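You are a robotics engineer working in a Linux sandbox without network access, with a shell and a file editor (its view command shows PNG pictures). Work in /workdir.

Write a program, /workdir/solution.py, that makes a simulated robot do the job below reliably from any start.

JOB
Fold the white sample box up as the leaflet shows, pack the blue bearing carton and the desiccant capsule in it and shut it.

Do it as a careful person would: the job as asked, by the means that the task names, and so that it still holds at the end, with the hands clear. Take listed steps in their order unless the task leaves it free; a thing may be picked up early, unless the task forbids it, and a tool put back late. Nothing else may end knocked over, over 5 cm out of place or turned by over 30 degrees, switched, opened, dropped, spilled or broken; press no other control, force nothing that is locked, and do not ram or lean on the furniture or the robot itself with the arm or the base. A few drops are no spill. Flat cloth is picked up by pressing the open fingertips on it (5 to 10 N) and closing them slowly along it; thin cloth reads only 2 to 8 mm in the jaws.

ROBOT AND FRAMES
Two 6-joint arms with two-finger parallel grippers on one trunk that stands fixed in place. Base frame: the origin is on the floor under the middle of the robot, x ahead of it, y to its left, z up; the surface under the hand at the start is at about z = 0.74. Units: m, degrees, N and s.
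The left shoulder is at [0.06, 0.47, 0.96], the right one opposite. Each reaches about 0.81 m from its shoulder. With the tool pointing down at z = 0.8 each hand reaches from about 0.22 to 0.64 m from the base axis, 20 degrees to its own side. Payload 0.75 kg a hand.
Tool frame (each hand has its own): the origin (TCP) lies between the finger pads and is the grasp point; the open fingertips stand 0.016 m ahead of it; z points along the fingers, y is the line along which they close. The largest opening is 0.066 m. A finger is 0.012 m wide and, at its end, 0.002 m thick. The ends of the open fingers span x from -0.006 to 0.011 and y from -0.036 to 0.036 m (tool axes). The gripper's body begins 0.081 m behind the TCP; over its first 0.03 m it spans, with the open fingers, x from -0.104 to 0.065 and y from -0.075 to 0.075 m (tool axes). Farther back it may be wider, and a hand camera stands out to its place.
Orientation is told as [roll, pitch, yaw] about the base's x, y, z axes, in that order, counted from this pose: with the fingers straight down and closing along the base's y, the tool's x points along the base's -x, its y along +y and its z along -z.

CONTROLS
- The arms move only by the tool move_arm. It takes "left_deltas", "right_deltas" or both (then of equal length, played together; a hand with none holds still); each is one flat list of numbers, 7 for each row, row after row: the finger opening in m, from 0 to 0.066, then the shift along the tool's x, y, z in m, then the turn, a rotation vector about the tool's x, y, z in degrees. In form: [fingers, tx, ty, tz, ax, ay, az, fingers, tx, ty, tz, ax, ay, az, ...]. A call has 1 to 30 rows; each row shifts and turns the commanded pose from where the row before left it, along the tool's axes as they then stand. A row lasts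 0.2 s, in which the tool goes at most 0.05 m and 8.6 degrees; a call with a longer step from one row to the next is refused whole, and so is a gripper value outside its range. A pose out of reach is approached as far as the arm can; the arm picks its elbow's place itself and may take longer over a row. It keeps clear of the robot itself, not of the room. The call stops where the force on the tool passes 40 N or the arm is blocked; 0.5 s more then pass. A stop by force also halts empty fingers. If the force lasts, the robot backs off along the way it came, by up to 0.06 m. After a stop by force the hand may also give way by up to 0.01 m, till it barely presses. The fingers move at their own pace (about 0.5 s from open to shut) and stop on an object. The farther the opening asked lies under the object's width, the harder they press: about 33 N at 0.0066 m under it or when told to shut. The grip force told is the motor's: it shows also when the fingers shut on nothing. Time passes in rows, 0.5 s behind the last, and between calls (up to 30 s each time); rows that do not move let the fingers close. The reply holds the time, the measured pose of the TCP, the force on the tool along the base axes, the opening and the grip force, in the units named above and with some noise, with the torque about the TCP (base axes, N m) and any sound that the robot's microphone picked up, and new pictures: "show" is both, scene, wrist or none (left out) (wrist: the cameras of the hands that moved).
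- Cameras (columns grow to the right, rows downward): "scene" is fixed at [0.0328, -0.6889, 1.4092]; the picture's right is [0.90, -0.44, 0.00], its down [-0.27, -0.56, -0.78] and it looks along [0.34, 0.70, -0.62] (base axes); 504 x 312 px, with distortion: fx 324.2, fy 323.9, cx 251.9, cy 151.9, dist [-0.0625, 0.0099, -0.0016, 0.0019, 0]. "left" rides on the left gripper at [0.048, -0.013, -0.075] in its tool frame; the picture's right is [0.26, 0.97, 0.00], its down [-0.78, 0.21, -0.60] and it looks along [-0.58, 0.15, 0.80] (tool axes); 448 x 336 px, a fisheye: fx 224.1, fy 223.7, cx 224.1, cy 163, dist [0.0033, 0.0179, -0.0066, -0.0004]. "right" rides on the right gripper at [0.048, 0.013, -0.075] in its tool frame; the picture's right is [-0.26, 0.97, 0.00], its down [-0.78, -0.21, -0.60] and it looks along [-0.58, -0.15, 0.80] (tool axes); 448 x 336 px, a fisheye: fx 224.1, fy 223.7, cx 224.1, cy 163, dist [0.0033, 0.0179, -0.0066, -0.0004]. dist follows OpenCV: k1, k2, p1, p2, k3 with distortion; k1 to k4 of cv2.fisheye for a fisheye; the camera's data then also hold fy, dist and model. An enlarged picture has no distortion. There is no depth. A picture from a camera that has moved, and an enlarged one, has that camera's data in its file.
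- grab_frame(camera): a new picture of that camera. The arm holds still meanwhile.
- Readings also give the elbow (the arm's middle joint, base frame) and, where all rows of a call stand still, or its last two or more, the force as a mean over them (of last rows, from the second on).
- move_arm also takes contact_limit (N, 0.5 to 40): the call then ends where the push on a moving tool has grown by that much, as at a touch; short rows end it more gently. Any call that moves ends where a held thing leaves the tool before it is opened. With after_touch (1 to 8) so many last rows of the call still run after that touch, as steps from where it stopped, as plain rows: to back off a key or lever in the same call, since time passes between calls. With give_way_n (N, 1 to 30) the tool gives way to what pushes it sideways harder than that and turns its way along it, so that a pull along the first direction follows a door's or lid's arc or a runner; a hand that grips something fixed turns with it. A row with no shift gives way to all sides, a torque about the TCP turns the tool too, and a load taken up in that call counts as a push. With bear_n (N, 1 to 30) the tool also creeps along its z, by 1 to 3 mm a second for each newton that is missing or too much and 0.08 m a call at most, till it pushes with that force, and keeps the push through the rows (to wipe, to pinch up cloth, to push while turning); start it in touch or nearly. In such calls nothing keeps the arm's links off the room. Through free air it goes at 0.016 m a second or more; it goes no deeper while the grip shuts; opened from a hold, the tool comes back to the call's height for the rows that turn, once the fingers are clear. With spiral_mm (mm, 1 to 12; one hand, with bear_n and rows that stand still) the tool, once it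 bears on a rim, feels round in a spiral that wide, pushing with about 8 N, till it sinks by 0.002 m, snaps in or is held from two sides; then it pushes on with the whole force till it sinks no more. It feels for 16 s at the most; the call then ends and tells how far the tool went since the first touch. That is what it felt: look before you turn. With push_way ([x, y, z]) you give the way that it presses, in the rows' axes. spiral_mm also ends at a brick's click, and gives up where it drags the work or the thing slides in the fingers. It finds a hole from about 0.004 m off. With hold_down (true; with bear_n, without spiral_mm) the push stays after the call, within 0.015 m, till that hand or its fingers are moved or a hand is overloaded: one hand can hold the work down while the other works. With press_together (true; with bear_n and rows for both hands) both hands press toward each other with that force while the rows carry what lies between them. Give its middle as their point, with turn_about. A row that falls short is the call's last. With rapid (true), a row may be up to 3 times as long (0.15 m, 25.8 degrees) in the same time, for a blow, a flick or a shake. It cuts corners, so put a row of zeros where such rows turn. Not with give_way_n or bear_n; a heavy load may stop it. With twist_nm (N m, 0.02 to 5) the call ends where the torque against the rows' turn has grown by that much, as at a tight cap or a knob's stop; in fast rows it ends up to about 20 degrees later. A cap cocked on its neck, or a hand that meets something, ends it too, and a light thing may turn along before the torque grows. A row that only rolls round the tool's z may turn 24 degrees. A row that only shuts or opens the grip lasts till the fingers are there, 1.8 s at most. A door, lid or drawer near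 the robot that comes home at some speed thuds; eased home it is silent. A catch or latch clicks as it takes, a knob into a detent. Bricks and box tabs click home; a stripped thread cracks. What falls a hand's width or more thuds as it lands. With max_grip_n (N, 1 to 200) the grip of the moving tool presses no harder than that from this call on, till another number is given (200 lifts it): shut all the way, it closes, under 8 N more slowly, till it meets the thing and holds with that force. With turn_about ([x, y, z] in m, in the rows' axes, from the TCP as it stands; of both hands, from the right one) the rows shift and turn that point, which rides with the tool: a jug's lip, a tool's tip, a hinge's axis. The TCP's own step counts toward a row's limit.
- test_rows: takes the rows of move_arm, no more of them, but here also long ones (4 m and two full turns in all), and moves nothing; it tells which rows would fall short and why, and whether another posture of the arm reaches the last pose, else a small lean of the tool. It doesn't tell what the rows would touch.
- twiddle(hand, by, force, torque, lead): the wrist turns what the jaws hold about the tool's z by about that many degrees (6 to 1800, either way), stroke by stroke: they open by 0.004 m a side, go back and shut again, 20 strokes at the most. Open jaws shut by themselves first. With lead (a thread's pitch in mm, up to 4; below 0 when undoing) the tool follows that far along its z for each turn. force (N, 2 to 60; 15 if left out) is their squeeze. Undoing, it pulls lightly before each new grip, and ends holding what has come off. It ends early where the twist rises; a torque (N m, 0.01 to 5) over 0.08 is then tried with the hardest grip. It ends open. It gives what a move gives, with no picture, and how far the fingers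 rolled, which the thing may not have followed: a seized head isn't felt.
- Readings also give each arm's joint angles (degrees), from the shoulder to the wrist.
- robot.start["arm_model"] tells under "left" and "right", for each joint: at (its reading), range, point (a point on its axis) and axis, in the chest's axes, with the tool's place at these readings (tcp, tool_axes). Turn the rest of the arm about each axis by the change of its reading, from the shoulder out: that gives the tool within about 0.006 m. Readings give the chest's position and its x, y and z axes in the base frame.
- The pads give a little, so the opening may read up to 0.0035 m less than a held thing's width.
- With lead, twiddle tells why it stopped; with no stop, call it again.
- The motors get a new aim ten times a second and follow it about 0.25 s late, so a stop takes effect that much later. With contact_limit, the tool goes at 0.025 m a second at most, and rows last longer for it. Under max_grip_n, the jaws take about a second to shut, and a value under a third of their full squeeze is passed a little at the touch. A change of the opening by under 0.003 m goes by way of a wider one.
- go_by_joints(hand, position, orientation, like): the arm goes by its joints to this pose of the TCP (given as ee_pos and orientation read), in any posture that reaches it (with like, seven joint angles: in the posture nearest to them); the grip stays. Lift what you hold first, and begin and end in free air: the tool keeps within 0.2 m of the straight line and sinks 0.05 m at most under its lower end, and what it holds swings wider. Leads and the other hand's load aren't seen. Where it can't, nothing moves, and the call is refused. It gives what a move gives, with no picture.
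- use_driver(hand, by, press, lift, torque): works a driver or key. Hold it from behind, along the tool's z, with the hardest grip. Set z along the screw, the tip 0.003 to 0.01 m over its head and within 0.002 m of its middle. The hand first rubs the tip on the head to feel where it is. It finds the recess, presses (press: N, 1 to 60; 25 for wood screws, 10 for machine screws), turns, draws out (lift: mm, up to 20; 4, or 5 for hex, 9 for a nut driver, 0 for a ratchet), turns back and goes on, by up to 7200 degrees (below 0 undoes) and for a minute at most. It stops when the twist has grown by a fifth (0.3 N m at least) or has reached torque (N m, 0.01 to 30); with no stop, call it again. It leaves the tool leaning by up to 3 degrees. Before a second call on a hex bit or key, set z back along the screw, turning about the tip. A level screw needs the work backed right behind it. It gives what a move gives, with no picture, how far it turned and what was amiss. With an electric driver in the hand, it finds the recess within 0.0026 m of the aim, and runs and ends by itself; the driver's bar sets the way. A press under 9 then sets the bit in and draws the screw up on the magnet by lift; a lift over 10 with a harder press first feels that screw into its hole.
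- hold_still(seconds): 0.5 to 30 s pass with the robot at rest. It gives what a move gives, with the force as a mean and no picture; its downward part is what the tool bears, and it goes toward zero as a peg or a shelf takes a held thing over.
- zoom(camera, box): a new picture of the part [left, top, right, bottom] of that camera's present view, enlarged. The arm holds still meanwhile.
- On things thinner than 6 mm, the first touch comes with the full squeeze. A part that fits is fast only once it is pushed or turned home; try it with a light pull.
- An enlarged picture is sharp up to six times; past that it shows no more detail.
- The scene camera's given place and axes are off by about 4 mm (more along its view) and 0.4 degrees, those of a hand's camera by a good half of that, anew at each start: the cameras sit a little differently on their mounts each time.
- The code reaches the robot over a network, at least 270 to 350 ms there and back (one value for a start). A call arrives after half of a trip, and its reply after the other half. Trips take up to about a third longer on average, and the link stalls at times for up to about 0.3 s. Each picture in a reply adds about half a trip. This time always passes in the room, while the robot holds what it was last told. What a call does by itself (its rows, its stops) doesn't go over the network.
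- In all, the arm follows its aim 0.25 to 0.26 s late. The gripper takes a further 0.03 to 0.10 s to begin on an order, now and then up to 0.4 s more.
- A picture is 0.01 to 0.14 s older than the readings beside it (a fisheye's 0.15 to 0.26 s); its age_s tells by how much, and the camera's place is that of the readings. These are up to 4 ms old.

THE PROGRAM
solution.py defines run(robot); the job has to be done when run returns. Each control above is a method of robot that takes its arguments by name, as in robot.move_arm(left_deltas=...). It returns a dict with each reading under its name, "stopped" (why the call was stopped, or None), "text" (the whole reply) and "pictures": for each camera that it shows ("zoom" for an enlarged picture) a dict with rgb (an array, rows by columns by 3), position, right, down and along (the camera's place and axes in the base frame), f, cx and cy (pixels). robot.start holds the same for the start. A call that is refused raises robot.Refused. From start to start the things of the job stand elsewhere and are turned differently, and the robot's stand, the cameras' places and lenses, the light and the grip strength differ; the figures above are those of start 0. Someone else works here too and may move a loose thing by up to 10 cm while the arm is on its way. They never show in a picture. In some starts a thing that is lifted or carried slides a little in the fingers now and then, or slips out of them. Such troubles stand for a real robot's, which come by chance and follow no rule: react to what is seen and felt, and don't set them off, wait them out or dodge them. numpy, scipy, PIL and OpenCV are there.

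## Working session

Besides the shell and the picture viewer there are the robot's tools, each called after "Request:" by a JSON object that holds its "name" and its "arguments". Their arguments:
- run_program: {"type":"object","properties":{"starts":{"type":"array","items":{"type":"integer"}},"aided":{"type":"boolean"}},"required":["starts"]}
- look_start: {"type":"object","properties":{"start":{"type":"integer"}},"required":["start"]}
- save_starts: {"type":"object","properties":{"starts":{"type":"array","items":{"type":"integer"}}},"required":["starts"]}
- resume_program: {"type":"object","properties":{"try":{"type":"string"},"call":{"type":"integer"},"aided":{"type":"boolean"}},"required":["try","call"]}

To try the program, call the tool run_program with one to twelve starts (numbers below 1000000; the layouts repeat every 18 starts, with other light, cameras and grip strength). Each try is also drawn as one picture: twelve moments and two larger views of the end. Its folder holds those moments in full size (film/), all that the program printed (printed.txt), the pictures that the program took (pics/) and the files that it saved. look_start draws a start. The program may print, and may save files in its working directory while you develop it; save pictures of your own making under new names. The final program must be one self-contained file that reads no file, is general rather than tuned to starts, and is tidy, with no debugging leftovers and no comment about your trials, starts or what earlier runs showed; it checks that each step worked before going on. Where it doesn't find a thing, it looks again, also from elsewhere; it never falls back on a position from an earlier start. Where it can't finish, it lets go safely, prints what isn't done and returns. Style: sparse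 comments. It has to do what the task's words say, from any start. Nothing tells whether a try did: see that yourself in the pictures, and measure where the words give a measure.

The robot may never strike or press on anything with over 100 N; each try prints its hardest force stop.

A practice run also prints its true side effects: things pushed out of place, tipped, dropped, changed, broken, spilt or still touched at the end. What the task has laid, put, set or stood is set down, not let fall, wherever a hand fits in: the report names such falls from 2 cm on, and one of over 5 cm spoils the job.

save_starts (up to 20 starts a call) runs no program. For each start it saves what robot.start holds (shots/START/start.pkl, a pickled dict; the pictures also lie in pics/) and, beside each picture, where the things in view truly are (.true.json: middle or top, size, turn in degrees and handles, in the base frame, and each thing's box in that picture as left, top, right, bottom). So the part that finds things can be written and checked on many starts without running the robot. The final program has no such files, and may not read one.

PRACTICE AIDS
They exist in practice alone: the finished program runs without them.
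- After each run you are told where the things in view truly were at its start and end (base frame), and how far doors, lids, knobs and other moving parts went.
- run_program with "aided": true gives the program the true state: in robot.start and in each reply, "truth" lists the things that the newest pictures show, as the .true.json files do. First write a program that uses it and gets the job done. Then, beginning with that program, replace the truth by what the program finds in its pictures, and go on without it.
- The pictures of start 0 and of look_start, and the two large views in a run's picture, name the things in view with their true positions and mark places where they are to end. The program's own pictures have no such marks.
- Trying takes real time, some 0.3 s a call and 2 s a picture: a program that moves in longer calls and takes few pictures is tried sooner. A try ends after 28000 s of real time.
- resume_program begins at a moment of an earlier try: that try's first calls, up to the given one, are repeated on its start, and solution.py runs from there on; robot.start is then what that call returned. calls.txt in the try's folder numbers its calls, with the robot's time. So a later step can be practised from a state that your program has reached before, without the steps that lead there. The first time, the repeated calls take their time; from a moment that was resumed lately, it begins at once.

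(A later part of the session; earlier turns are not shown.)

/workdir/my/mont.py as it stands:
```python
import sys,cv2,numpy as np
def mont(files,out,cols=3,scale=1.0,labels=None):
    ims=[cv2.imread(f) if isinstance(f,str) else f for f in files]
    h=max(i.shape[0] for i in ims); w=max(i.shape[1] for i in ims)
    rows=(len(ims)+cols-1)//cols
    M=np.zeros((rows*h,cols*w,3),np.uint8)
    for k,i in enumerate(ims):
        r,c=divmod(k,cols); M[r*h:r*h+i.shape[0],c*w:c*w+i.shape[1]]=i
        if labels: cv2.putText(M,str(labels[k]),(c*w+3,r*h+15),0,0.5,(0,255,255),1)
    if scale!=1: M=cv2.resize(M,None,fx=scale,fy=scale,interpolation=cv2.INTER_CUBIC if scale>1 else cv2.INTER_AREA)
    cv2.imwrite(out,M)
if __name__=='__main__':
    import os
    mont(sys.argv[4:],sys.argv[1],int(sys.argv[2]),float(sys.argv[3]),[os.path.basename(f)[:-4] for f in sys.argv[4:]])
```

View /workdir/my/a.png

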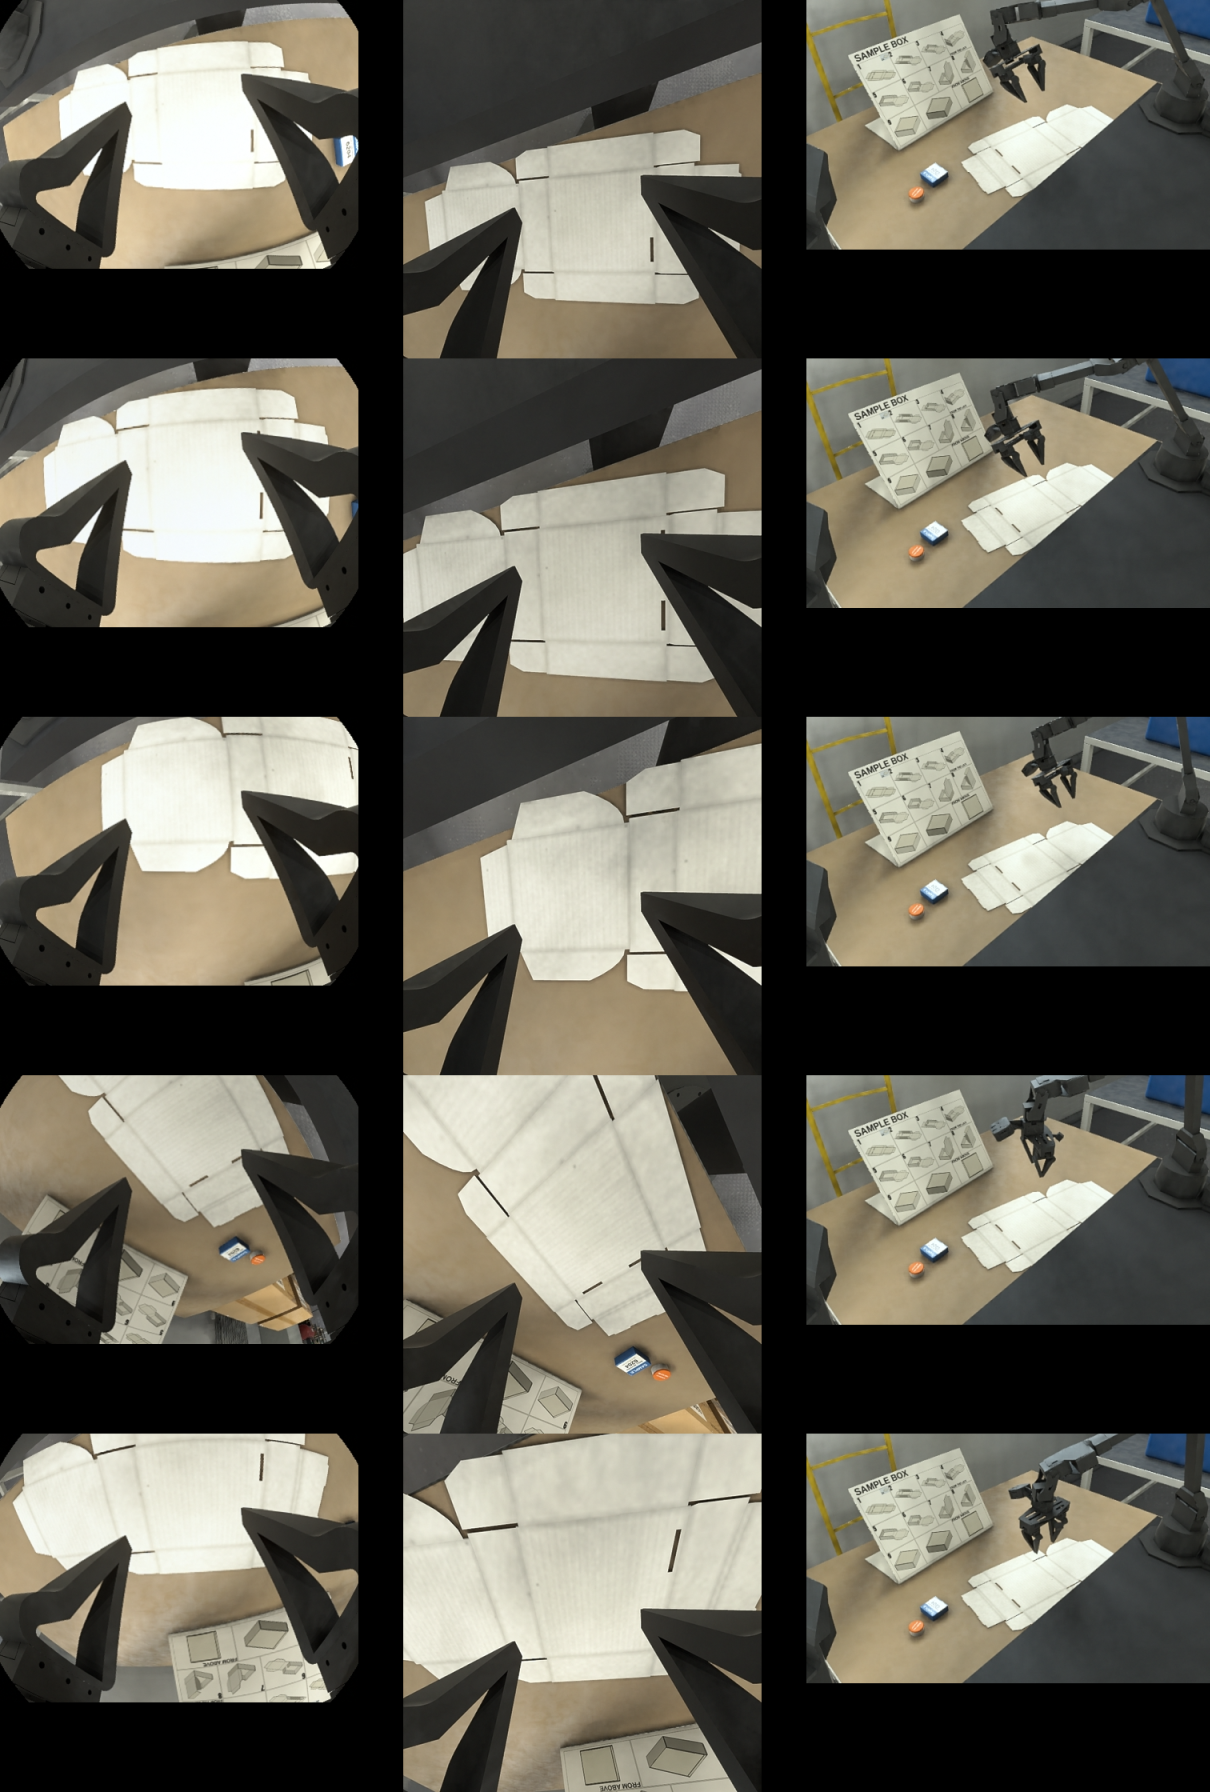

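```bash
cd /workdir; cat > my/geo.py <<'E'
import numpy as np, cv2
from scipy.spatial.transform import Rotation as Rot
R0=np.diag([-1.,1,-1])
def proj(pic,P):
    P=np.asarray(P,float)
    d=P-pic['position']
    x,y,z=d@pic['right'],d@pic['down'],d@pic['along']
    m=pic.get('model'); fy=pic.get('fy',pic['f'])
    if m=='fisheye':
        r=np.hypot(x,y)+1e-12; t=np.arctan2(r,z); k=pic['dist']; t2=t*t
        s=t*(1+t2*(k[0]+t2*(k[1]+t2*(k[2]+t2*k[3]))))/r
        a,b=x*s,y*s
    else:
        z=np.maximum(z,1e-6)
        a,b=x/z,y/z
        if m=='radial':
            k1,k2,p1,p2,k3=pic['dist']; r2=a*a+b*b; g=1+r2*(k1+r2*(k2+r2*k3))
            a,b=a*g+2*p1*a*b+p2*(r2+2*a*a),b*g+p1*(r2+2*b*b)+2*p2*a*b
    return np.stack([pic['cx']+pic['f']*a,pic['cy']+fy*b],-1)
E
cat > solution.py <<'E'
import numpy as np, cv2, pickle, os, sys
sys.path.insert(0,'/workdir/my')
from geo import *
def pose(r,h):
    return np.array(r[h+'_ee_pos']),Rot.from_euler('xyz',r[h+'_orientation'],degrees=True).as_matrix()@R0
def rows(p0,Ra,p1,Rb,g,step=0.03,ang=7):
    rv=Rot.from_matrix(Ra.T@Rb).as_rotvec()
    n=int(max(1,np.ceil(np.linalg.norm(p1-p0)/step),np.ceil(np.degrees(np.linalg.norm(rv))/ang)))
    out=[];R=Ra
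    for i in range(n):
        out+=[g,*(R.T@(p1-p0)/n),*np.degrees(rv/n)]
        R=R@Rot.from_rotvec(rv/n).as_matrix()
    return [float(x) for x in out]
def run(robot):
    r=robot.start; sc=r['pictures']['scene']
    p,R=pose(r,'left')
    r=robot.move_arm(left_deltas=rows(p,R,np.array([0.3,0.55,0.95]),R0,0.066))
    cp,cR=pose(r,'right')
    p1=np.array([0.25,-0.7,0.95])
    r=robot.move_arm(right_deltas=rows(cp,cR,p1,R0,0.066)); cp,cR=p1,R0
    out=[]
    for y in [0.09,-0.01,-0.11,-0.2,-0.28,-0.36]:
        for x in [0.35,0.49]:
            u,v=proj(sc,[x,y,0.743])
            out.append(robot.zoom(camera='scene',box=[int(u-42),int(v-26),int(u+42),int(v+26)])['pictures']['zoom'])
    pickle.dump(out,open('z.pkl','wb'))
    log=[]
    p1=np.array([0.36,-0.25,1.02])
    for g,e in [(0.066,(-45,0,-25)),(0,(-45,0,-25)),(0,(0,0,-25)),(0,(0,0,65)),(0.066,(0,45,65)),(0,(0,45,65))]:
        R1=Rot.from_euler('xyz',e,degrees=True).as_matrix()@R0
        r=robot.move_arm(right_deltas=rows(cp,cR,p1,R1,g)); cp,cR=p1,R1
        r=robot.hold_still(seconds=0.5); print(e,r['right_ee_pos'],r['right_orientation'],r['right_finger_gap'])
        p,R=pose(r,'right')
        u,v=proj(sc,p-0.06*R[:,2])
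        a=robot.zoom(camera='scene',box=[int(u-110),int(v-70),int(u+110),int(v+70)])['pictures']['zoom']
        u,v=proj(sc,p-0.02*R[:,2])
        b=robot.zoom(camera='scene',box=[int(u-55),int(v-35),int(u+55),int(v+35)])['pictures']['zoom']
        c=robot.grab_frame(camera='right')['pictures']['right']
        log.append((r,a,b,c))
    pickle.dump(log,open('log.pkl','wb'))
E
```

```text
(no output)
```

Request:
{"name": "run_program", "arguments": {"starts": [10]}}

```text
start 10: the program ran to its end; ended at 46 s after 44 calls; force stops 0; side effects: none; picture: runs/005_start10/film.png
truly, at the start (base frame, m): white sample box middle [0.42, -0.074, 0.741], turned -180.0 degrees; blue bearing carton middle [0.415, 0.257, 0.75], turned 99.0 degrees; white sample box inside top [0.42, -0.075, 0.743], turned -180.0 degrees; desiccant capsule middle [0.535, 0.115, 0.75], turned -140.0 degrees; white sample box right side middle [0.318, -0.074, 0.741], turned to -0.0 degrees (shut 90.0, open 0.0); white sample box inner wall middle [0.419, 0.088, 0.741], turned to 0.0 degrees (shut 90.0, open 0.0); white sample box right back ear middle [0.319, -0.18, 0.741], turned to 0.0 degrees (shut 90.0, open 0.0); white sample box wall top middle [0.419, 0.061, 0.741], turned to -0.0 degrees (shut 90.0, open 0.0); white sample box back wall middle [0.42, -0.18, 0.741], turned to -0.0 degrees (shut 90.0, open 0.0); white sample box front wall middle [0.419, 0.033, 0.741], turned to -0.0 degrees (shut 90.0, open 0.0); white sample box right front ear middle [0.318, 0.033, 0.741], turned to -0.0 degrees (shut 90.0, open 0.0); white sample box right lid wing middle [0.33, -0.285, 0.741], turned to 0.0 degrees (shut 90.0, open 0.0); white sample box left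 front ear middle [0.52, 0.034, 0.741], turned to -0.0 degrees (shut 90.0, open 0.0); white sample box lid middle [0.421, -0.281, 0.741], turned to 0.0 degrees (shut 90.0, open 0.0); white sample box left side middle [0.521, -0.073, 0.741], turned to -0.0 degrees (shut 90.0, open 0.0); white sample box left back ear middle [0.521, -0.179, 0.741], turned to 0.0 degrees (shut 90.0, open 0.0)
truly, at the end (base frame, m): white sample box middle [0.42, -0.074, 0.741], turned -180.0 degrees; blue bearing carton middle [0.415, 0.257, 0.75], turned 99.0 degrees; white sample box inside top [0.42, -0.075, 0.743], turned -180.0 degrees; white sample box right lid wing middle [0.33, -0.285, 0.741], turned to 0.0 degrees (shut 90.0, open 0.0); white sample box lid middle [0.421, -0.281, 0.741], turned to 0.0 degrees (shut 90.0, open 0.0); white sample box right back ear middle [0.319, -0.18, 0.741], turned to 0.0 degrees (shut 90.0, open 0.0); white sample box back wall middle [0.42, -0.18, 0.741], turned to -0.0 degrees (shut 90.0, open 0.0); white sample box lid flap middle [0.421, -0.377, 0.741], turned to 0.0 degrees (shut 90.0, open 0.0); white sample box left lid wing middle [0.512, -0.283, 0.741], turned to 0.0 degrees (shut 90.0, open 0.0); white sample box right side middle [0.318, -0.074, 0.741], turned to -0.0 degrees (shut 90.0, open 0.0); white sample box left back ear middle [0.521, -0.179, 0.741], turned to 0.0 degrees (shut 90.0, open 0.0); white sample box left side middle [0.521, -0.073, 0.741], turned to -0.0 degrees (shut 90.0, open 0.0); white sample box right front ear middle [0.318, 0.033, 0.741], turned to -0.0 degrees (shut 90.0, open 0.0); white sample box front wall middle [0.419, 0.033, 0.741], turned to -0.0 degrees (shut 90.0, open 0.0); white sample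 box wall top middle [0.419, 0.061, 0.741], turned to -0.0 degrees (shut 90.0, open 0.0); white sample box left front ear middle [0.52, 0.034, 0.741], turned to -0.0 degrees (shut 90.0, open 0.0)
truly, parts that move: white sample box right side turns from 90 (shut) to 0 (open) degrees: -0 at the start, -0 to -0 on the way, -0 at the end; white sample box inner wall turns from 90 (shut) to 0 (open) degrees: 0 at the start, 0 to 0 on the way, 0 at the end; white sample box right back ear turns from 90 (shut) to 0 (open) degrees: 0 at the start, 0 to 0 on the way, 0 at the end; white sample box wall top turns from 90 (shut) to 0 (open) degrees: -0 at the start, -0 to -0 on the way, -0 at the end; white sample box back wall turns from 90 (shut) to 0 (open) degrees: -0 at the start, -0 to -0 on the way, -0 at the end; white sample box front wall turns from 90 (shut) to 0 (open) degrees: -0 at the start, -0 to -0 on the way, -0 at the end; white sample box right front ear turns from 90 (shut) to 0 (open) degrees: -0 at the start, -0 to -0 on the way, -0 at the end; white sample box right lid wing turns from 90 (shut) to 0 (open) degrees: 0 at the start, 0 to 0 on the way, 0 at the end
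(-45, 0, -25) [0.3584, -0.2511, 1.0201] [-44.1, 0.5, -24.4] 0.0657
(-45, 0, -25) [0.3589, -0.25, 1.0201] [-44.5, 0.5, -24.7] 0.0
(0, 0, -25) [0.3603, -0.2486, 1.0175] [-0.5, 0.6, -24.9] 0.0
(0, 0, 65) [0.3594, -0.2488, 1.0168] [0.6, 0.1, 65.0] 0.0
(0, 45, 65) [0.3589, -0.2511, 1.0197] [0.5, 44.3, 65.4] 0.0658
(0, 45, 65) [0.3593, -0.2509, 1.0196] [0.3, 44.3, 65.3] 0.0
```

```bash
cd /workdir; cat > my/v.py <<'E'
import pickle,sys,cv2,glob,numpy as np
sys.path.insert(0,'my'); from mont import mont
from geo import *
d=sorted(glob.glob('runs/*'))[-1]
L=pickle.load(open(d+'/log.pkl','rb'))
ims=[]
for r,a,b,c in L:
    ims+= [a['rgb'][...,::-1],b['rgb'][...,::-1]]
mont(ims,'my/a.png',4,0.9)
Z=pickle.load(open(d+'/z.pkl','rb'))
S=3
Y,X=np.meshgrid(np.arange(210,-350,-1/S),np.arange(140,-140,-1/S))
P=np.stack([X/1000+0.42,Y/1000-0.074,0*X+0.743],-1)
acc=np.zeros(X.shape+(3,));w=np.zeros(X.shape)
for p in Z:
    uv=proj(p,P).astype(np.float32)
    h,wd=p['rgb'].shape[:2]
    m=np.clip(np.minimum(np.minimum(uv[...,0],wd-1-uv[...,0]),np.minimum(uv[...,1],h-1-uv[...,1])),0,None)**3
    acc+=cv2.remap(p['rgb'][...,::-1],uv[...,0],uv[...,1],cv2.INTER_CUBIC)*m[...,None]; w+=m
cv2.imwrite('my/blank.png',(acc/(w[...,None]+1e-9)).astype(np.uint8))
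E
python3 my/v.py
```

```text
(no output)
```

View /workdir/my/a.png

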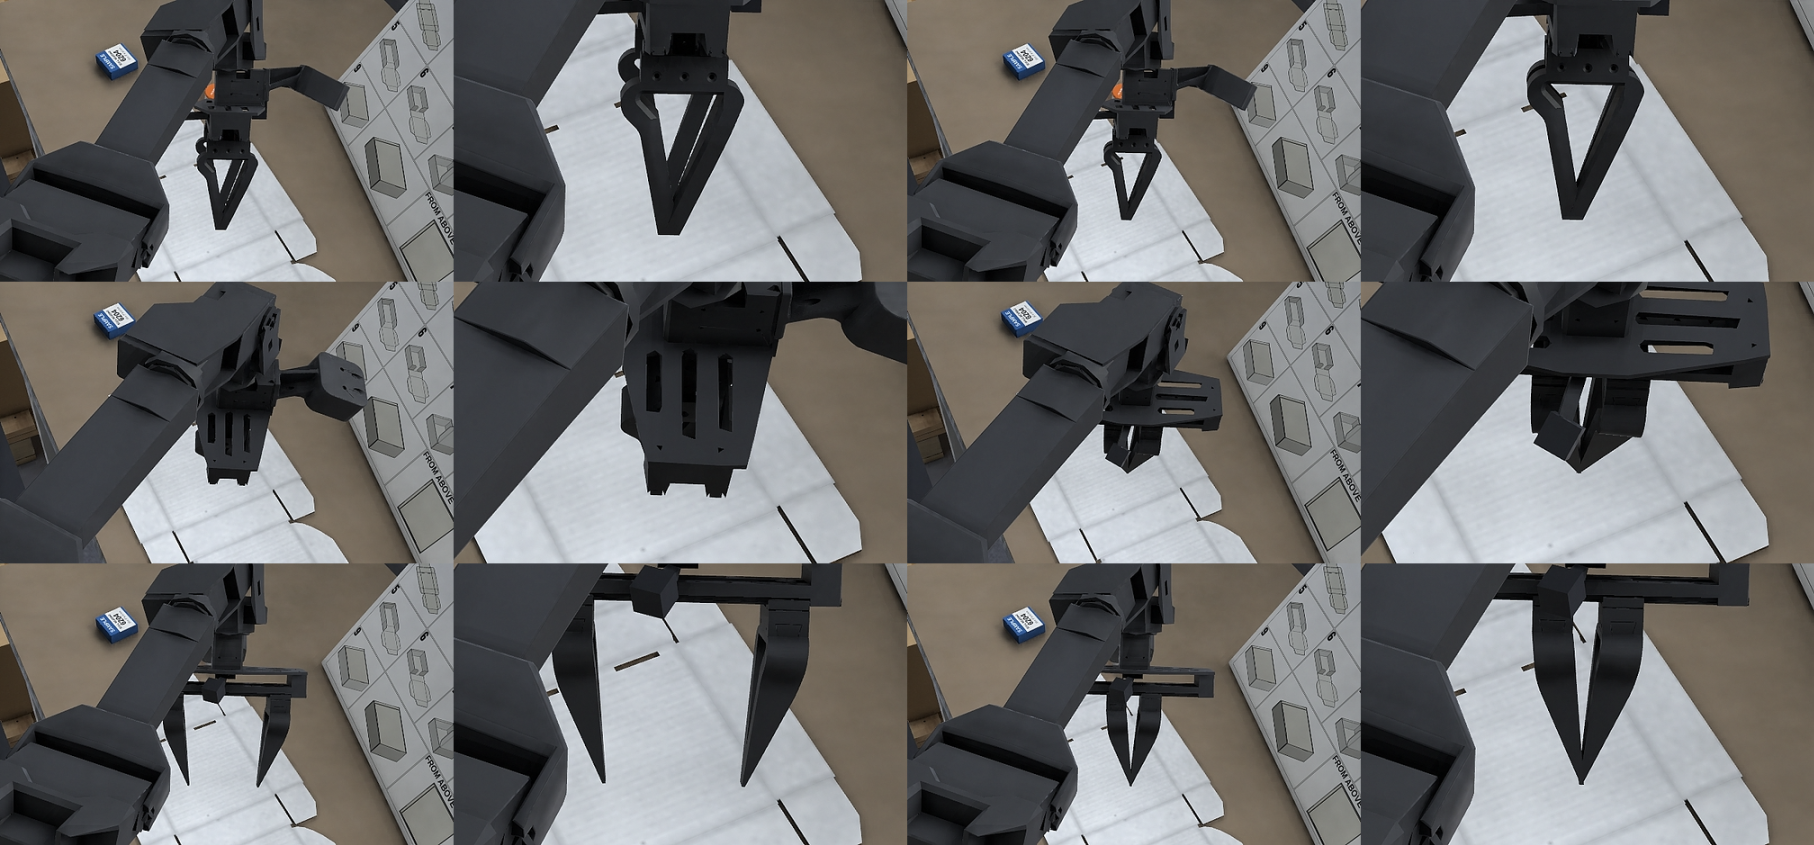

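View /workdir/my/blank.png

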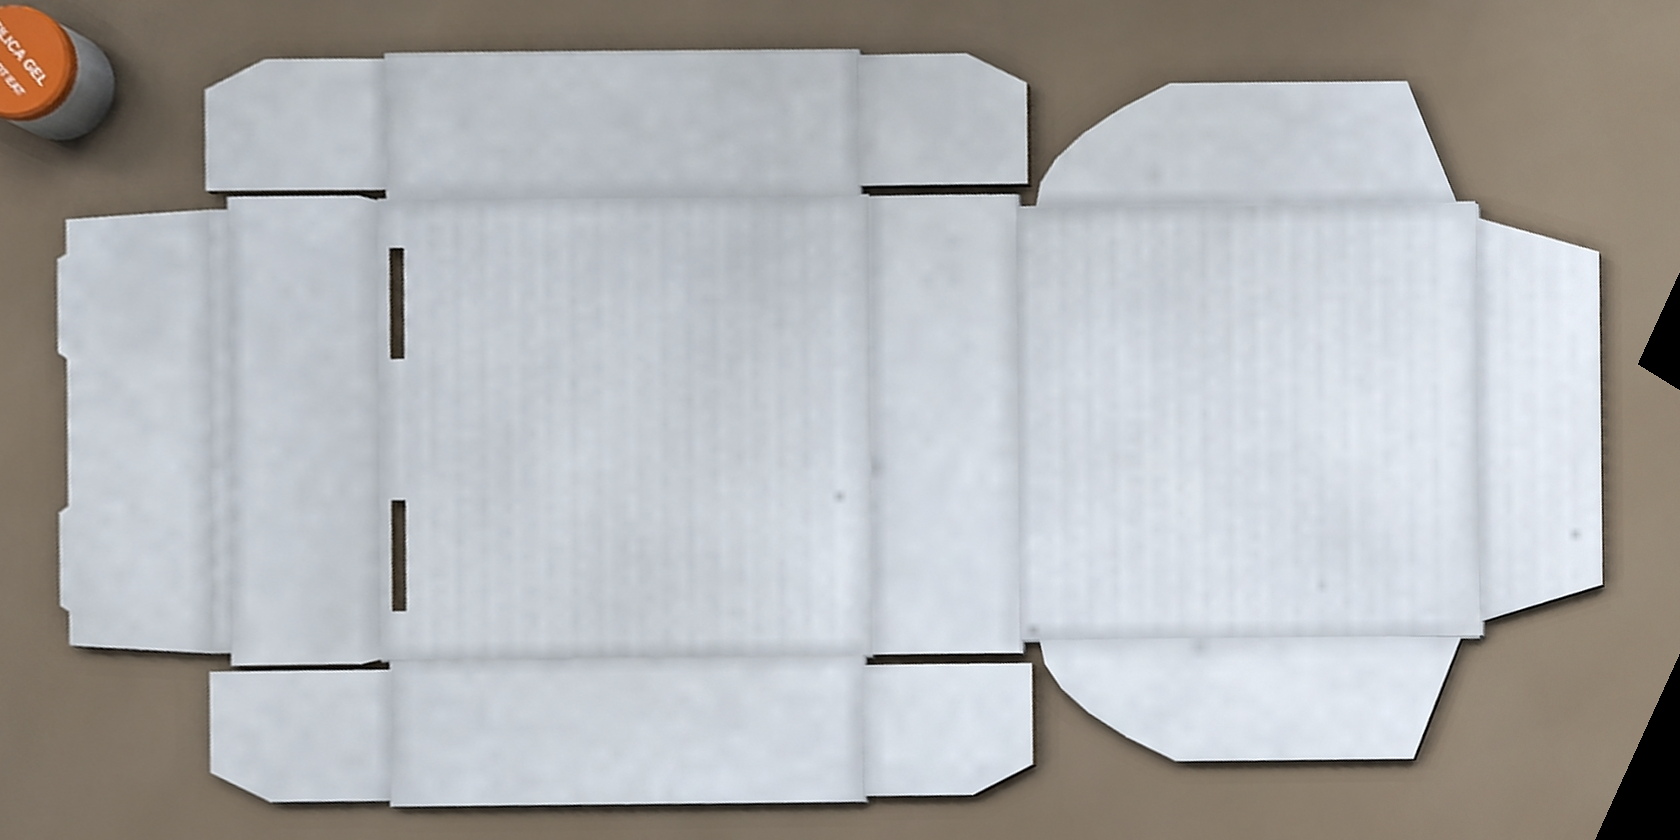

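```bash
cd /workdir; cat > my/tab2.py <<'E'
import json,numpy as np,collections
acc=collections.defaultdict(list)
for s in range(18):
    th={}
    for c in ['scene','left','right']:
        for t in json.load(open(f'shots/{s}/pics/000_{c}.true.json'))['things']: th[t['name']]=t
    b=th['white sample box']; c=np.array(b['centre'])
    if 'white sample box lid' in th and 'white sample box inner wall' in th:
        d=np.array(th['white sample box inner wall']['centre'])-th['white sample box lid']['centre']
        a=np.arctan2(d[1],d[0])-np.pi/2
    else: continue
    R=np.array([[np.cos(a),-np.sin(a),0],[np.sin(a),np.cos(a),0],[0,0,1]])
    for n,t in th.items():
        if 'pivot' in t: acc[n].append(np.r_[R.T@(t['pivot']-c),R.T@(t['centre']-c),R.T@(t.get('handles',[c])[0]-c)]*1000)
for n,v in acc.items(): print(n[17:].ljust(16),len(v),np.mean(v,0).round(1))
E
python3 my/tab2.py
python3 - <<'E'
import cv2,numpy as np
im=cv2.imread('/workdir/my/blank.png'); g=im[...,0].astype(float)
m=(cv2.GaussianBlur(g,(0,0),0.8)>140).astype(np.uint8)
cs,h=cv2.findContours(m,cv2.RETR_CCOMP,cv2.CHAIN_APPROX_NONE)
a=np.radians(0.5)
for c in cs:
    if cv2.contourArea(c)>800 and c[:,0,0].max()>300:
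        p=cv2.approxPolyDP(c,1.6,True)[:,0].astype(float)
        Y=(626-p[:,0])/3; X=(427.5-p[:,1])/3
        X,Y=X*np.cos(a)+Y*np.sin(a),-X*np.sin(a)+Y*np.cos(a)
        print([(round(float(x),1),round(float(y),1)) for x,y in zip(X,Y)])
E
```

```text
right side       17 [-7.660e+01  1.000e-01  0.000e+00 -1.012e+02  1.000e-01  0.000e+00
  0.000e+00  0.000e+00  0.000e+00]
right front ear  17 [-101.9   78.2    0.  -101.1  107.4    0.   -96.7  130.1    0. ]
front wall       16 [-0.000e+00  8.160e+01  0.000e+00 -1.000e-01  1.063e+02  0.000e+00
  0.000e+00  0.000e+00  0.000e+00]
wall top         17 [-0.000e+00  1.307e+02  0.000e+00  1.000e-01  1.341e+02  0.000e+00
  0.000e+00  0.000e+00  0.000e+00]
right back ear   17 [-101.9  -78.2    0.  -101.1 -105.8    0.   -96.9 -126.7    0. ]
back wall        17 [-1.000e-01 -8.160e+01  0.000e+00 -0.000e+00 -1.064e+02  0.000e+00
  0.000e+00  0.000e+00  0.000e+00]
inner wall       17 [1.000e-01 1.374e+02 0.000e+00 1.000e-01 1.616e+02 0.000e+00 1.000e-01
 1.776e+02 0.000e+00]
left side        17 [ 7.65e+01 -0.00e+00  0.00e+00  1.01e+02 -1.00e-01  0.00e+00  0.00e+00
  0.00e+00  0.00e+00]
left front ear   15 [101.7  78.3   0.  101.1 107.3   0.   91.  130.1   0. ]
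left back ear    17 [ 101.7  -78.2    0.   100.9 -105.8    0.    91.  -126.7    0. ]
right lid wing   12 [ -72.1 -207.2    0.   -91.  -210.4    0.  -105.1 -221.7    0. ]
lid              17 [-2.000e-01 -1.307e+02  0.000e+00  1.000e-01 -2.074e+02  0.000e+00
  0.000e+00  0.000e+00  0.000e+00]
left lid wing    5 [  71.7 -207.4    0.    90.7 -210.5    0.   104.5 -221.8    0. ]
lid flap         1 [-1.000e-01 -2.836e+02  0.000e+00  4.000e-01 -3.038e+02  0.000e+00
  8.000e-01 -3.172e+02  0.000e+00]
[(55.7, -324.8), (67.7, -284.9), (71.7, -284.6), (73.0, -283.3), (73.1, -277.3), (113.2, -261.0), (113.2, -182.0), (105.7, -166.9), (97.2, -153.5), (88.2, -143.8), (80.3, -138.7), (73.3, -137.6), (72.3, -132.6), (73.4, -131.3), (76.0, -131.3), (76.7, -130.0), (76.5, -81.7), (77.5, -78.7), (79.8, -78.4), (80.5, -79.4), (80.7, -134.4), (113.7, -134.3), (123.8, -114.1), (123.5, -79.1), (125.2, -78.4), (125.7, 25.6), (125.5, 78.6), (123.5, 79.9), (123.9, 119.3), (113.7, 139.3), (80.4, 139.3), (80.5, 80.0), (77.5, 79.0), (76.6, 82.3), (77.9, 87.7), (78.0, 132.0), (74.7, 132.0), (73.7, 133.0), (71.1, 186.1), (59.8, 186.2), (57.8, 189.2), (26.8, 189.1), (24.1, 186.1), (-24.2, 186.2), (-26.5, 189.2), (-57.5, 189.2), (-59.5, 186.2), (-70.2, 186.3), (-70.9, 185.6), (-73.7, 132.6), (-78.0, 132.0), (-77.7, 88.3), (-76.4, 84.0), (-76.8, 80.0), (-77.5, 79.3), (-80.1, 80.0), (-80.0, 137.0), (-80.6, 139.7), (-113.6, 139.7), (-123.5, 120.1), (-123.1, 80.4), (-125.1, 79.8), (-125.2, -78.6), (-123.2, -78.9), (-123.2, -114.6), (-113.0, -134.4), (-79.7, -134.3), (-79.9, -79.3), (-77.2, -79.0), (-75.9, -82.0), (-76.0, -131.3), (-73.0, -131.4), (-72.3, -132.0), (-72.7, -137.4), (-79.7, -138.6), (-88.1, -144.2), (-96.5, -153.5), (-104.3, -165.4), (-112.4, -181.7), (-112.4, -261.0), (-72.3, -277.7), (-72.3,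 -283.4), (-71.3, -285.1), (-67.0, -284.8), (-66.3, -285.4), (-54.7, -324.9)]
[(-23.2, 74.2), (-23.9, 73.5), (-60.2, 73.9), (-60.8, 77.9), (-60.1, 78.9), (-23.8, 78.9), (-23.2, 78.2)]
[(60.9, 78.5), (60.5, 73.5), (24.1, 73.5), (23.5, 74.1), (23.5, 78.1), (24.2, 78.8)]
```

```bash
cd /workdir
cat > my/boxm.py <<'E'
import numpy as np, cv2
from scipy.spatial.transform import Rotation as Rot
from geo import proj
HALF=0.0014
def mirror(pts): return [(-x,y) for x,y in pts[::-1]]
def sym(pts): return pts+mirror(pts)
def _panels():
    P={}
    P['base']=(None,(0,0),(1,0),sym([(76.5,-81.6),(76.5,81.6)]))
    P['front']=('base',(0,81.6),(1,0),sym([(76.5,81.6),(77.8,87.7),(77.8,131.7),(73.6,131.7)]))
    P['top']=('front',(0,130.7),(1,0),sym([(73.6,131.7),(73.5,137.4)]))
    P['inner']=('top',(0,137.4),(1,0),sym([(73.5,137.4),(70.7,185.9),(59.7,185.9),(57.5,188.9),(26.6,188.9),(24.2,185.9)]))
    P['back']=('base',(0,-81.6),(-1,0),sym([(72.5,-131.2),(76.2,-131.2),(76.2,-81.6)]))
    P['lid']=('back',(0,-130.7),(-1,0),sym([(67,-284.6),(72.4,-284.6),(72.4,-277.5),(72.4,-137.5),(72.4,-131.2)]))
    P['flap']=('lid',(0,-283.6),(-1,0),sym([(55.1,-324.7),(67,-284.6)]))
    for n,s in (('far',1),('near',-1)):
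        f=(lambda p:p) if s>0 else mirror
        P[n]=('base',(76.5*s,0),(0,-s),f([(76.5,-79),(80.2,-79),(123.3,-79),(125.2,-79),(125.2,79),(123.3,79),(80.2,79),(76.5,79)]))
        P[n+'_fe']=(n,(0,78.2),(1,0),f([(80.2,79),(123.3,79),(123.3,119.5),(113.4,139.3),(80.2,139.3)]))
        P[n+'_be']=(n,(0,-78.2),(-1,0),f([(80.2,-134.2),(113.3,-134.2),(123.3,-114.3),(123.3,-79),(80.2,-79)]))
        P[n+'_w']=('lid',(71.9*s,0),(0,-s),f([(72.4,-277.5),(112.6,-261),(112.6,-181.8),(104.9,-166.2),(96.7,-153.5),(88,-144),(80,-138.7),(72.4,-137.5)]))
    return {k:(p,np.r_[c,0]/1000,np.r_[a,0.],np.array(q)/1000) for k,(p,c,a,q) in P.items()}
PANELS=_panels()
SLOTS=[np.array([(x0,73.7),(x0,78.7),(x1,78.7),(x1,73.7)])/1000 for x0,x1 in((23.5,60.6),(-60.6,-23.5))]
TRUTH={'front':'front wall','top':'wall top','inner':'inner wall','back':'back wall','lid':'lid','flap':'lid flap','far':'left side','near':'right side','far_fe':'left front ear','near_fe':'right front ear','far_be':'left back ear','near_be':'right back ear','far_w':'left lid wing','near_w':'right lid wing'}
def inside(poly,p): return cv2.pointPolygonTest((poly*1000).astype(np.float32),(float(p[0]*1000),float(p[1]*1000)),False)>0
def edge_samples(step=0.005):
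    out=[]
    for n,(_,_,_,poly) in PANELS.items():
        for q in [poly]+(SLOTS if n=='base' else []):
            for a,b in zip(q,np.roll(q,-1,0)):
                L=np.linalg.norm(b-a)
                if L<0.006: continue
                t=(b-a)/L; nr=np.array([t[1],-t[0]]); k=max(1,int((L-0.003)/step))
                for s in (np.arange(k)+.5)/k*(L-0.003)+0.0015:
                    p=a+s*t
                    nb=[m for m,v in PANELS.items() if m!=n and inside(v[3],p+nr*0.0006)]
                    out.append((n,p,nr,nb[0] if nb else None))
    return out
E
cat > my/fit0.py <<'E'
import sys,pickle,json; sys.path.insert(0,'/workdir/my')
from boxm import *
from scipy.ndimage import map_coordinates
from scipy.optimize import least_squares
E=[e for e in edge_samples(0.004) if e[3] is None]
EP=np.array([np.r_[e[1],0.0028] for e in E]); EN=np.array([np.r_[e[2],0] for e in E])
def adj(pic,x):
    R=Rot.from_rotvec(x[3:]).as_matrix(); q=dict(pic); q['position']=pic['position']+x[:3]
    for k in('right','down','along'): q[k]=R@pic[k]
    return q
def white(rgb):
    f=rgb.astype(np.float32); return f.min(2)
def fit(pic,bx,by,yaw,x0=None,search=True):
    R=Rot.from_euler('z',yaw,degrees=True).as_matrix(); P=EP@R.T+[bx,by,0.74]; N=EN@R.T
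    g=cv2.GaussianBlur(white(pic['rgb']),(0,0),0.7); H,W=g.shape
    x=np.zeros(6) if x0 is None else x0.copy()
    if search:
        gs=cv2.GaussianBlur(g,(0,0),1.5); best=-1
        for a in np.radians(np.arange(-8,8.1,.5)):
          for b in np.radians(np.arange(-8,8.1,.5)):
            for c in np.radians([-4,-2,0,2,4]):
              y=np.r_[0,0,0,a*pic['right']+b*pic['down']+c*pic['along']]; q=adj(pic,y)
              u=proj(q,P[::4]-N[::4]*.006).round().astype(int); v=proj(q,P[::4]+N[::4]*.006).round().astype(int)
              ok=(u>=0).all(1)&(v>=0).all(1)&(u<[W,H]).all(1)&(v<[W,H]).all(1)
              o=gs[v[ok,1],v[ok,0]]
              s=(np.clip(gs[u[ok,1],u[ok,0]]-o,0,60)*(o>50)).sum()
              if s>best: best,x=s,y
    for rng in (10,8,6,4,3,2,2):
        q=adj(pic,x); u=proj(q,P); T=np.cross([0,0,1],N); t=proj(q,P+T*1e-4)-u; n=np.stack([t[:,1],-t[:,0]],1); n/=np.linalg.norm(n,axis=1)[:,None]
        n*=np.sign(((proj(q,P+N*1e-4)-u)*n).sum(1))[:,None]
        s=np.arange(-rng-2,rng+2.01,.5); pts=u[:,None]+s[None,:,None]*n[:,None]
        ok=(pts.min((1,2))>1)&(pts[...,0].max(1)<W-2)&(pts[...,1].max(1)<H-2)
        pr=map_coordinates(g,[pts[...,1],pts[...,0]],order=1)
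        d=pr[:,:-4]-pr[:,4:]; k=d[:,1:-1].argmax(1)+1; i=np.arange(len(k))
        a,b,c=d[i,k-1],d[i,k],d[i,k+1]; off=s[k+2]+.5*np.clip(.5*(a-c)/(a-2*b+c-1e-6),-1,1)
        ok&=(b>15)&(pr[i,np.minimum(k+7,len(s)-1)]>45)&(pr[i,k]>130)
        m=u+off[:,None]*n
        f=lambda y:np.r_[((proj(adj(pic,y),P[ok])-m[ok])*n[ok]).sum(1),y[:3]/0.03,y[3:]/0.2]
        r=least_squares(f,x,loss='cauchy',f_scale=max(.4,rng/5)); x=r.x
    return x,ok.sum(),np.median(abs(r.fun[:-6])),proj(adj(pic,x),P),ok
def truth_pose(th):
    b=th['white sample box']; c=np.array(b['centre'])
    return c[0],c[1],b['yaw']-180
if __name__=='__main__':
    from mont import mont
    ims=[]
    for s in range(18):
        st=pickle.load(open(f'/workdir/shots/{s}/start.pkl','rb'))
        th={t['name']:t for c in ['scene','left','right'] for t in json.load(open(f'/workdir/shots/{s}/pics/000_{c}.true.json'))['things']}
        for c in ['right','scene']:
            pic=st['pictures'][c]; x,n,res,u,ok=fit(pic,*truth_pose(th),search=c!='scene')
            tip=np.array(st['right_ee_pos'])-pic['position']
            print(s,c,'cam mm',(x[:3]*1000).round(1),'deg',np.degrees(x[3:]).round(1),n,round(res,2),'tcp',((x[:3]+np.cross(x[3:],tip))*1000).round(1) if c=='right' else '',st['right_joint angles'] if c=='right' else '')
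            if c=='right' and s<6:
                im=pic['rgb'][...,::-1].copy()
                for p,o in zip(u,ok): cv2.circle(im,tuple(int(round(v)) for v in p),0,(0,0,255) if o else (255,0,0))
                ims.append(im)
    mont(ims,'/workdir/my/a.png',3,1.2)
E
python3 my/fit0.py
```

```text
0 right cam mm [ 5.6 -5.3  9.1] deg [2. 4. 1.] 405 0.1 tcp [ 0.5 -1.9  5.4] [63.3, 36.3, 0.0, 36.5, 0.0, 108.3, 63.1]
0 scene cam mm [ 4.3 -1.1 -5.3] deg [0.2 0.2 0.1] 388 0.18 tcp  
1 right cam mm [-6.7  2.9 -3.3] deg [ 0.2 -2.5  6.2] 316 0.1 tcp [-2.   8.2 -1.3] [53.1, 21.5, 0.0, 74.3, 0.0, 85.2, 52.8]
1 scene cam mm [ 8.8 -9.1 -3.6] deg [ 0.4 -0.   1. ] 444 0.09 tcp  
2 right cam mm [-3.9  8.4  0.1] deg [-0.1 -2.3  0.6] 393 0.14 tcp [-0.7  8.8  2. ] [38.4, -2.3, 0.0, 95.0, 0.0, 88.1, 38.2]
2 scene cam mm [ 1.5 -4.5  2.7] deg [-0.1  0.5 -0.4] 457 0.08 tcp  
3 right cam mm [-5.4  6.9 -1.9] deg [ 1.6 -2.   0.9] 318 0.17 tcp [-2.6  9.8 -0.6] [56.2, 36.7, 0.0, 46.5, 0.1, 97.8, 55.9]
3 scene cam mm [ 6.2  4.8 -5.6] deg [-0.4  0.3 -0.8] 456 0.1 tcp  
4 right cam mm [ 4.   3.6 -3.7] deg [-3.9 -1.4  1.2] 229 0.14 tcp [ 6.2 -0.5 -1.6] [19.6, -8.3, 0.0, 110.6, 0.2, 78.2, 19.4]
4 scene cam mm [-11.2  -4.7  -3. ] deg [ 0.1 -0.5  0.1] 399 0.12 tcp  
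5 right cam mm [2.2 5.1 2.1] deg [ 1.   0.4 -3.8] 256 0.1 tcp [0.7 3.2 1.5] [43.6, 19.1, 0.0, 80.9, 0.2, 80.9, 43.2]
5 scene cam mm [-0.6  8.8  7.1] deg [ 0.2  0.6 -0.2] 365 0.14 tcp  
6 right cam mm [ 0.1  7.1 -0.9] deg [-1.2 -2.3 -0.4] 303 0.11 tcp [3.1 5.2 1.2] [51.8, 15.5, 0.0, 70.0, 0.0, 95.4, 51.6]
6 scene cam mm [-15.6  -4.6  -2. ] deg [ 0.1 -0.5 -0.8] 402 0.14 tcp  
7 right cam mm [ 5.3  0.3 -2.9] deg [-1.7 -1.3 -2. ] 283 0.1 tcp [ 6.6 -3.6 -1.4] [51.4, 13.6, 0.0, 80.9, 0.0, 86.5, 51.2]
7 scene cam mm [-3.7  7.6  7.8] deg [-0.   0.  -0.1] 365 0.13 tcp  
8 right cam mm [ 9.9 -9.7  0.5] deg [0.9 4.4 2. ] 296 0.12 tcp [ 4.5 -7.  -3.4] [54.4, 27.7, 0.0, 66.2, 0.0, 87.0, 54.1]
8 scene cam mm [8.  8.5 0.2] deg [-0.2  0.4 -0.3] 457 0.09 tcp  
9 right cam mm [4.4 0.9 6.1] deg [-2.   0.9 -2.1] 361 0.15 tcp [ 2.8 -3.4  5.8] [50.3, 6.9, 0.0, 81.6, 0.1, 92.3, 50.0]
9 scene cam mm [ 1.7 -0.   6.9] deg [ 0.7  0.7 -0. ] 423 0.1 tcp  
10 right cam mm [2.6 3.  3.9] deg [ 2.5  0.4 -1.9] 350 0.13 tcp [1.6 4.7 3. ] [52.0, 16.3, 0.0, 79.8, -0.1, 84.9, 51.7]
10 scene cam mm [-2.7  0.5 -4.5] deg [ 0.  -0.1 -0.6] 436 0.1 tcp  
11 right cam mm [ 8.7  2.  -0.5] deg [-3.8 -0.2  1.2] 252 0.13 tcp [ 9.3 -2.1  0.6] [53.1, 21.8, 0.0, 65.8, 0.0, 93.4, 52.7]
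11 scene cam mm [ 5.3 -1.6 14.4] deg [ 0.2  0.5 -0.3] 332 0.14 tcp  
12 right cam mm [ 6.3 -4.4  1.8] deg [-0.4  0.9  1.4] 405 0.18 tcp [ 5.4 -3.8  1.2] [63.7, 45.9, 0.0, 15.1, 0.1, 119.9, 63.4]
12 scene cam mm [ 4.5 11.5  1.8] deg [-0.2  0.4 -0.2] 346 0.11 tcp  
13 right cam mm [0.2 7.5 0.7] deg [-2.3 -2.7 -0.1] 248 0.11 tcp [3.8 4.3 3.5] [36.3, 15.4, 0.0, 87.5, 0.1, 77.9, 36.1]
13 scene cam mm [ 4.9  0.6 -2.9] deg [-0.   0.  -0.4] 455 0.1 tcp  
14 right cam mm [ 7.4 -1.4  3.1] deg [-0.7  0.6 -2.9] 426 0.21 tcp [ 5.9 -4.6  2.7] [60.7, 16.6, 0.0, 67.6, 0.0, 96.7, 60.4]
14 scene cam mm [ 8.3  1.9 -6.4] deg [ 0.  -0.3  0.4] 416 0.14 tcp  
15 right cam mm [ 5.9  4.2 -0.5] deg [ 2.   2.  -5.9] 245 0.11 tcp [ 2.   2.  -2.6] [52.3, 17.9, 0.0, 69.4, 0.0, 93.7, 52.1]
15 scene cam mm [6.  4.3 3.8] deg [ 0.6  0.2 -0.4] 319 0.12 tcp  
16 right cam mm [ 4.8 -2.2  9.8] deg [ 3.   4.4 -3.3] 398 0.13 tcp [-1.8 -1.   5.4] [51.2, 12.0, 0.0, 75.3, -0.1, 93.7, 51.0]
16 scene cam mm [ 5.6 -2.1  0.3] deg [0.3 0.5 0.2] 391 0.11 tcp  
17 right cam mm [ 0.4 10.2 -2.3] deg [-1.1 -2.7 -0.2] 388 0.12 tcp [3.9 8.6 0.1] [62.3, 28.4, 0.0, 49.9, 0.1, 102.6, 61.9]
17 scene cam mm [-0.4  2.3 -9.6] deg [-0.3 -0.6 -0.5] 416 0.12 tcp  
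```

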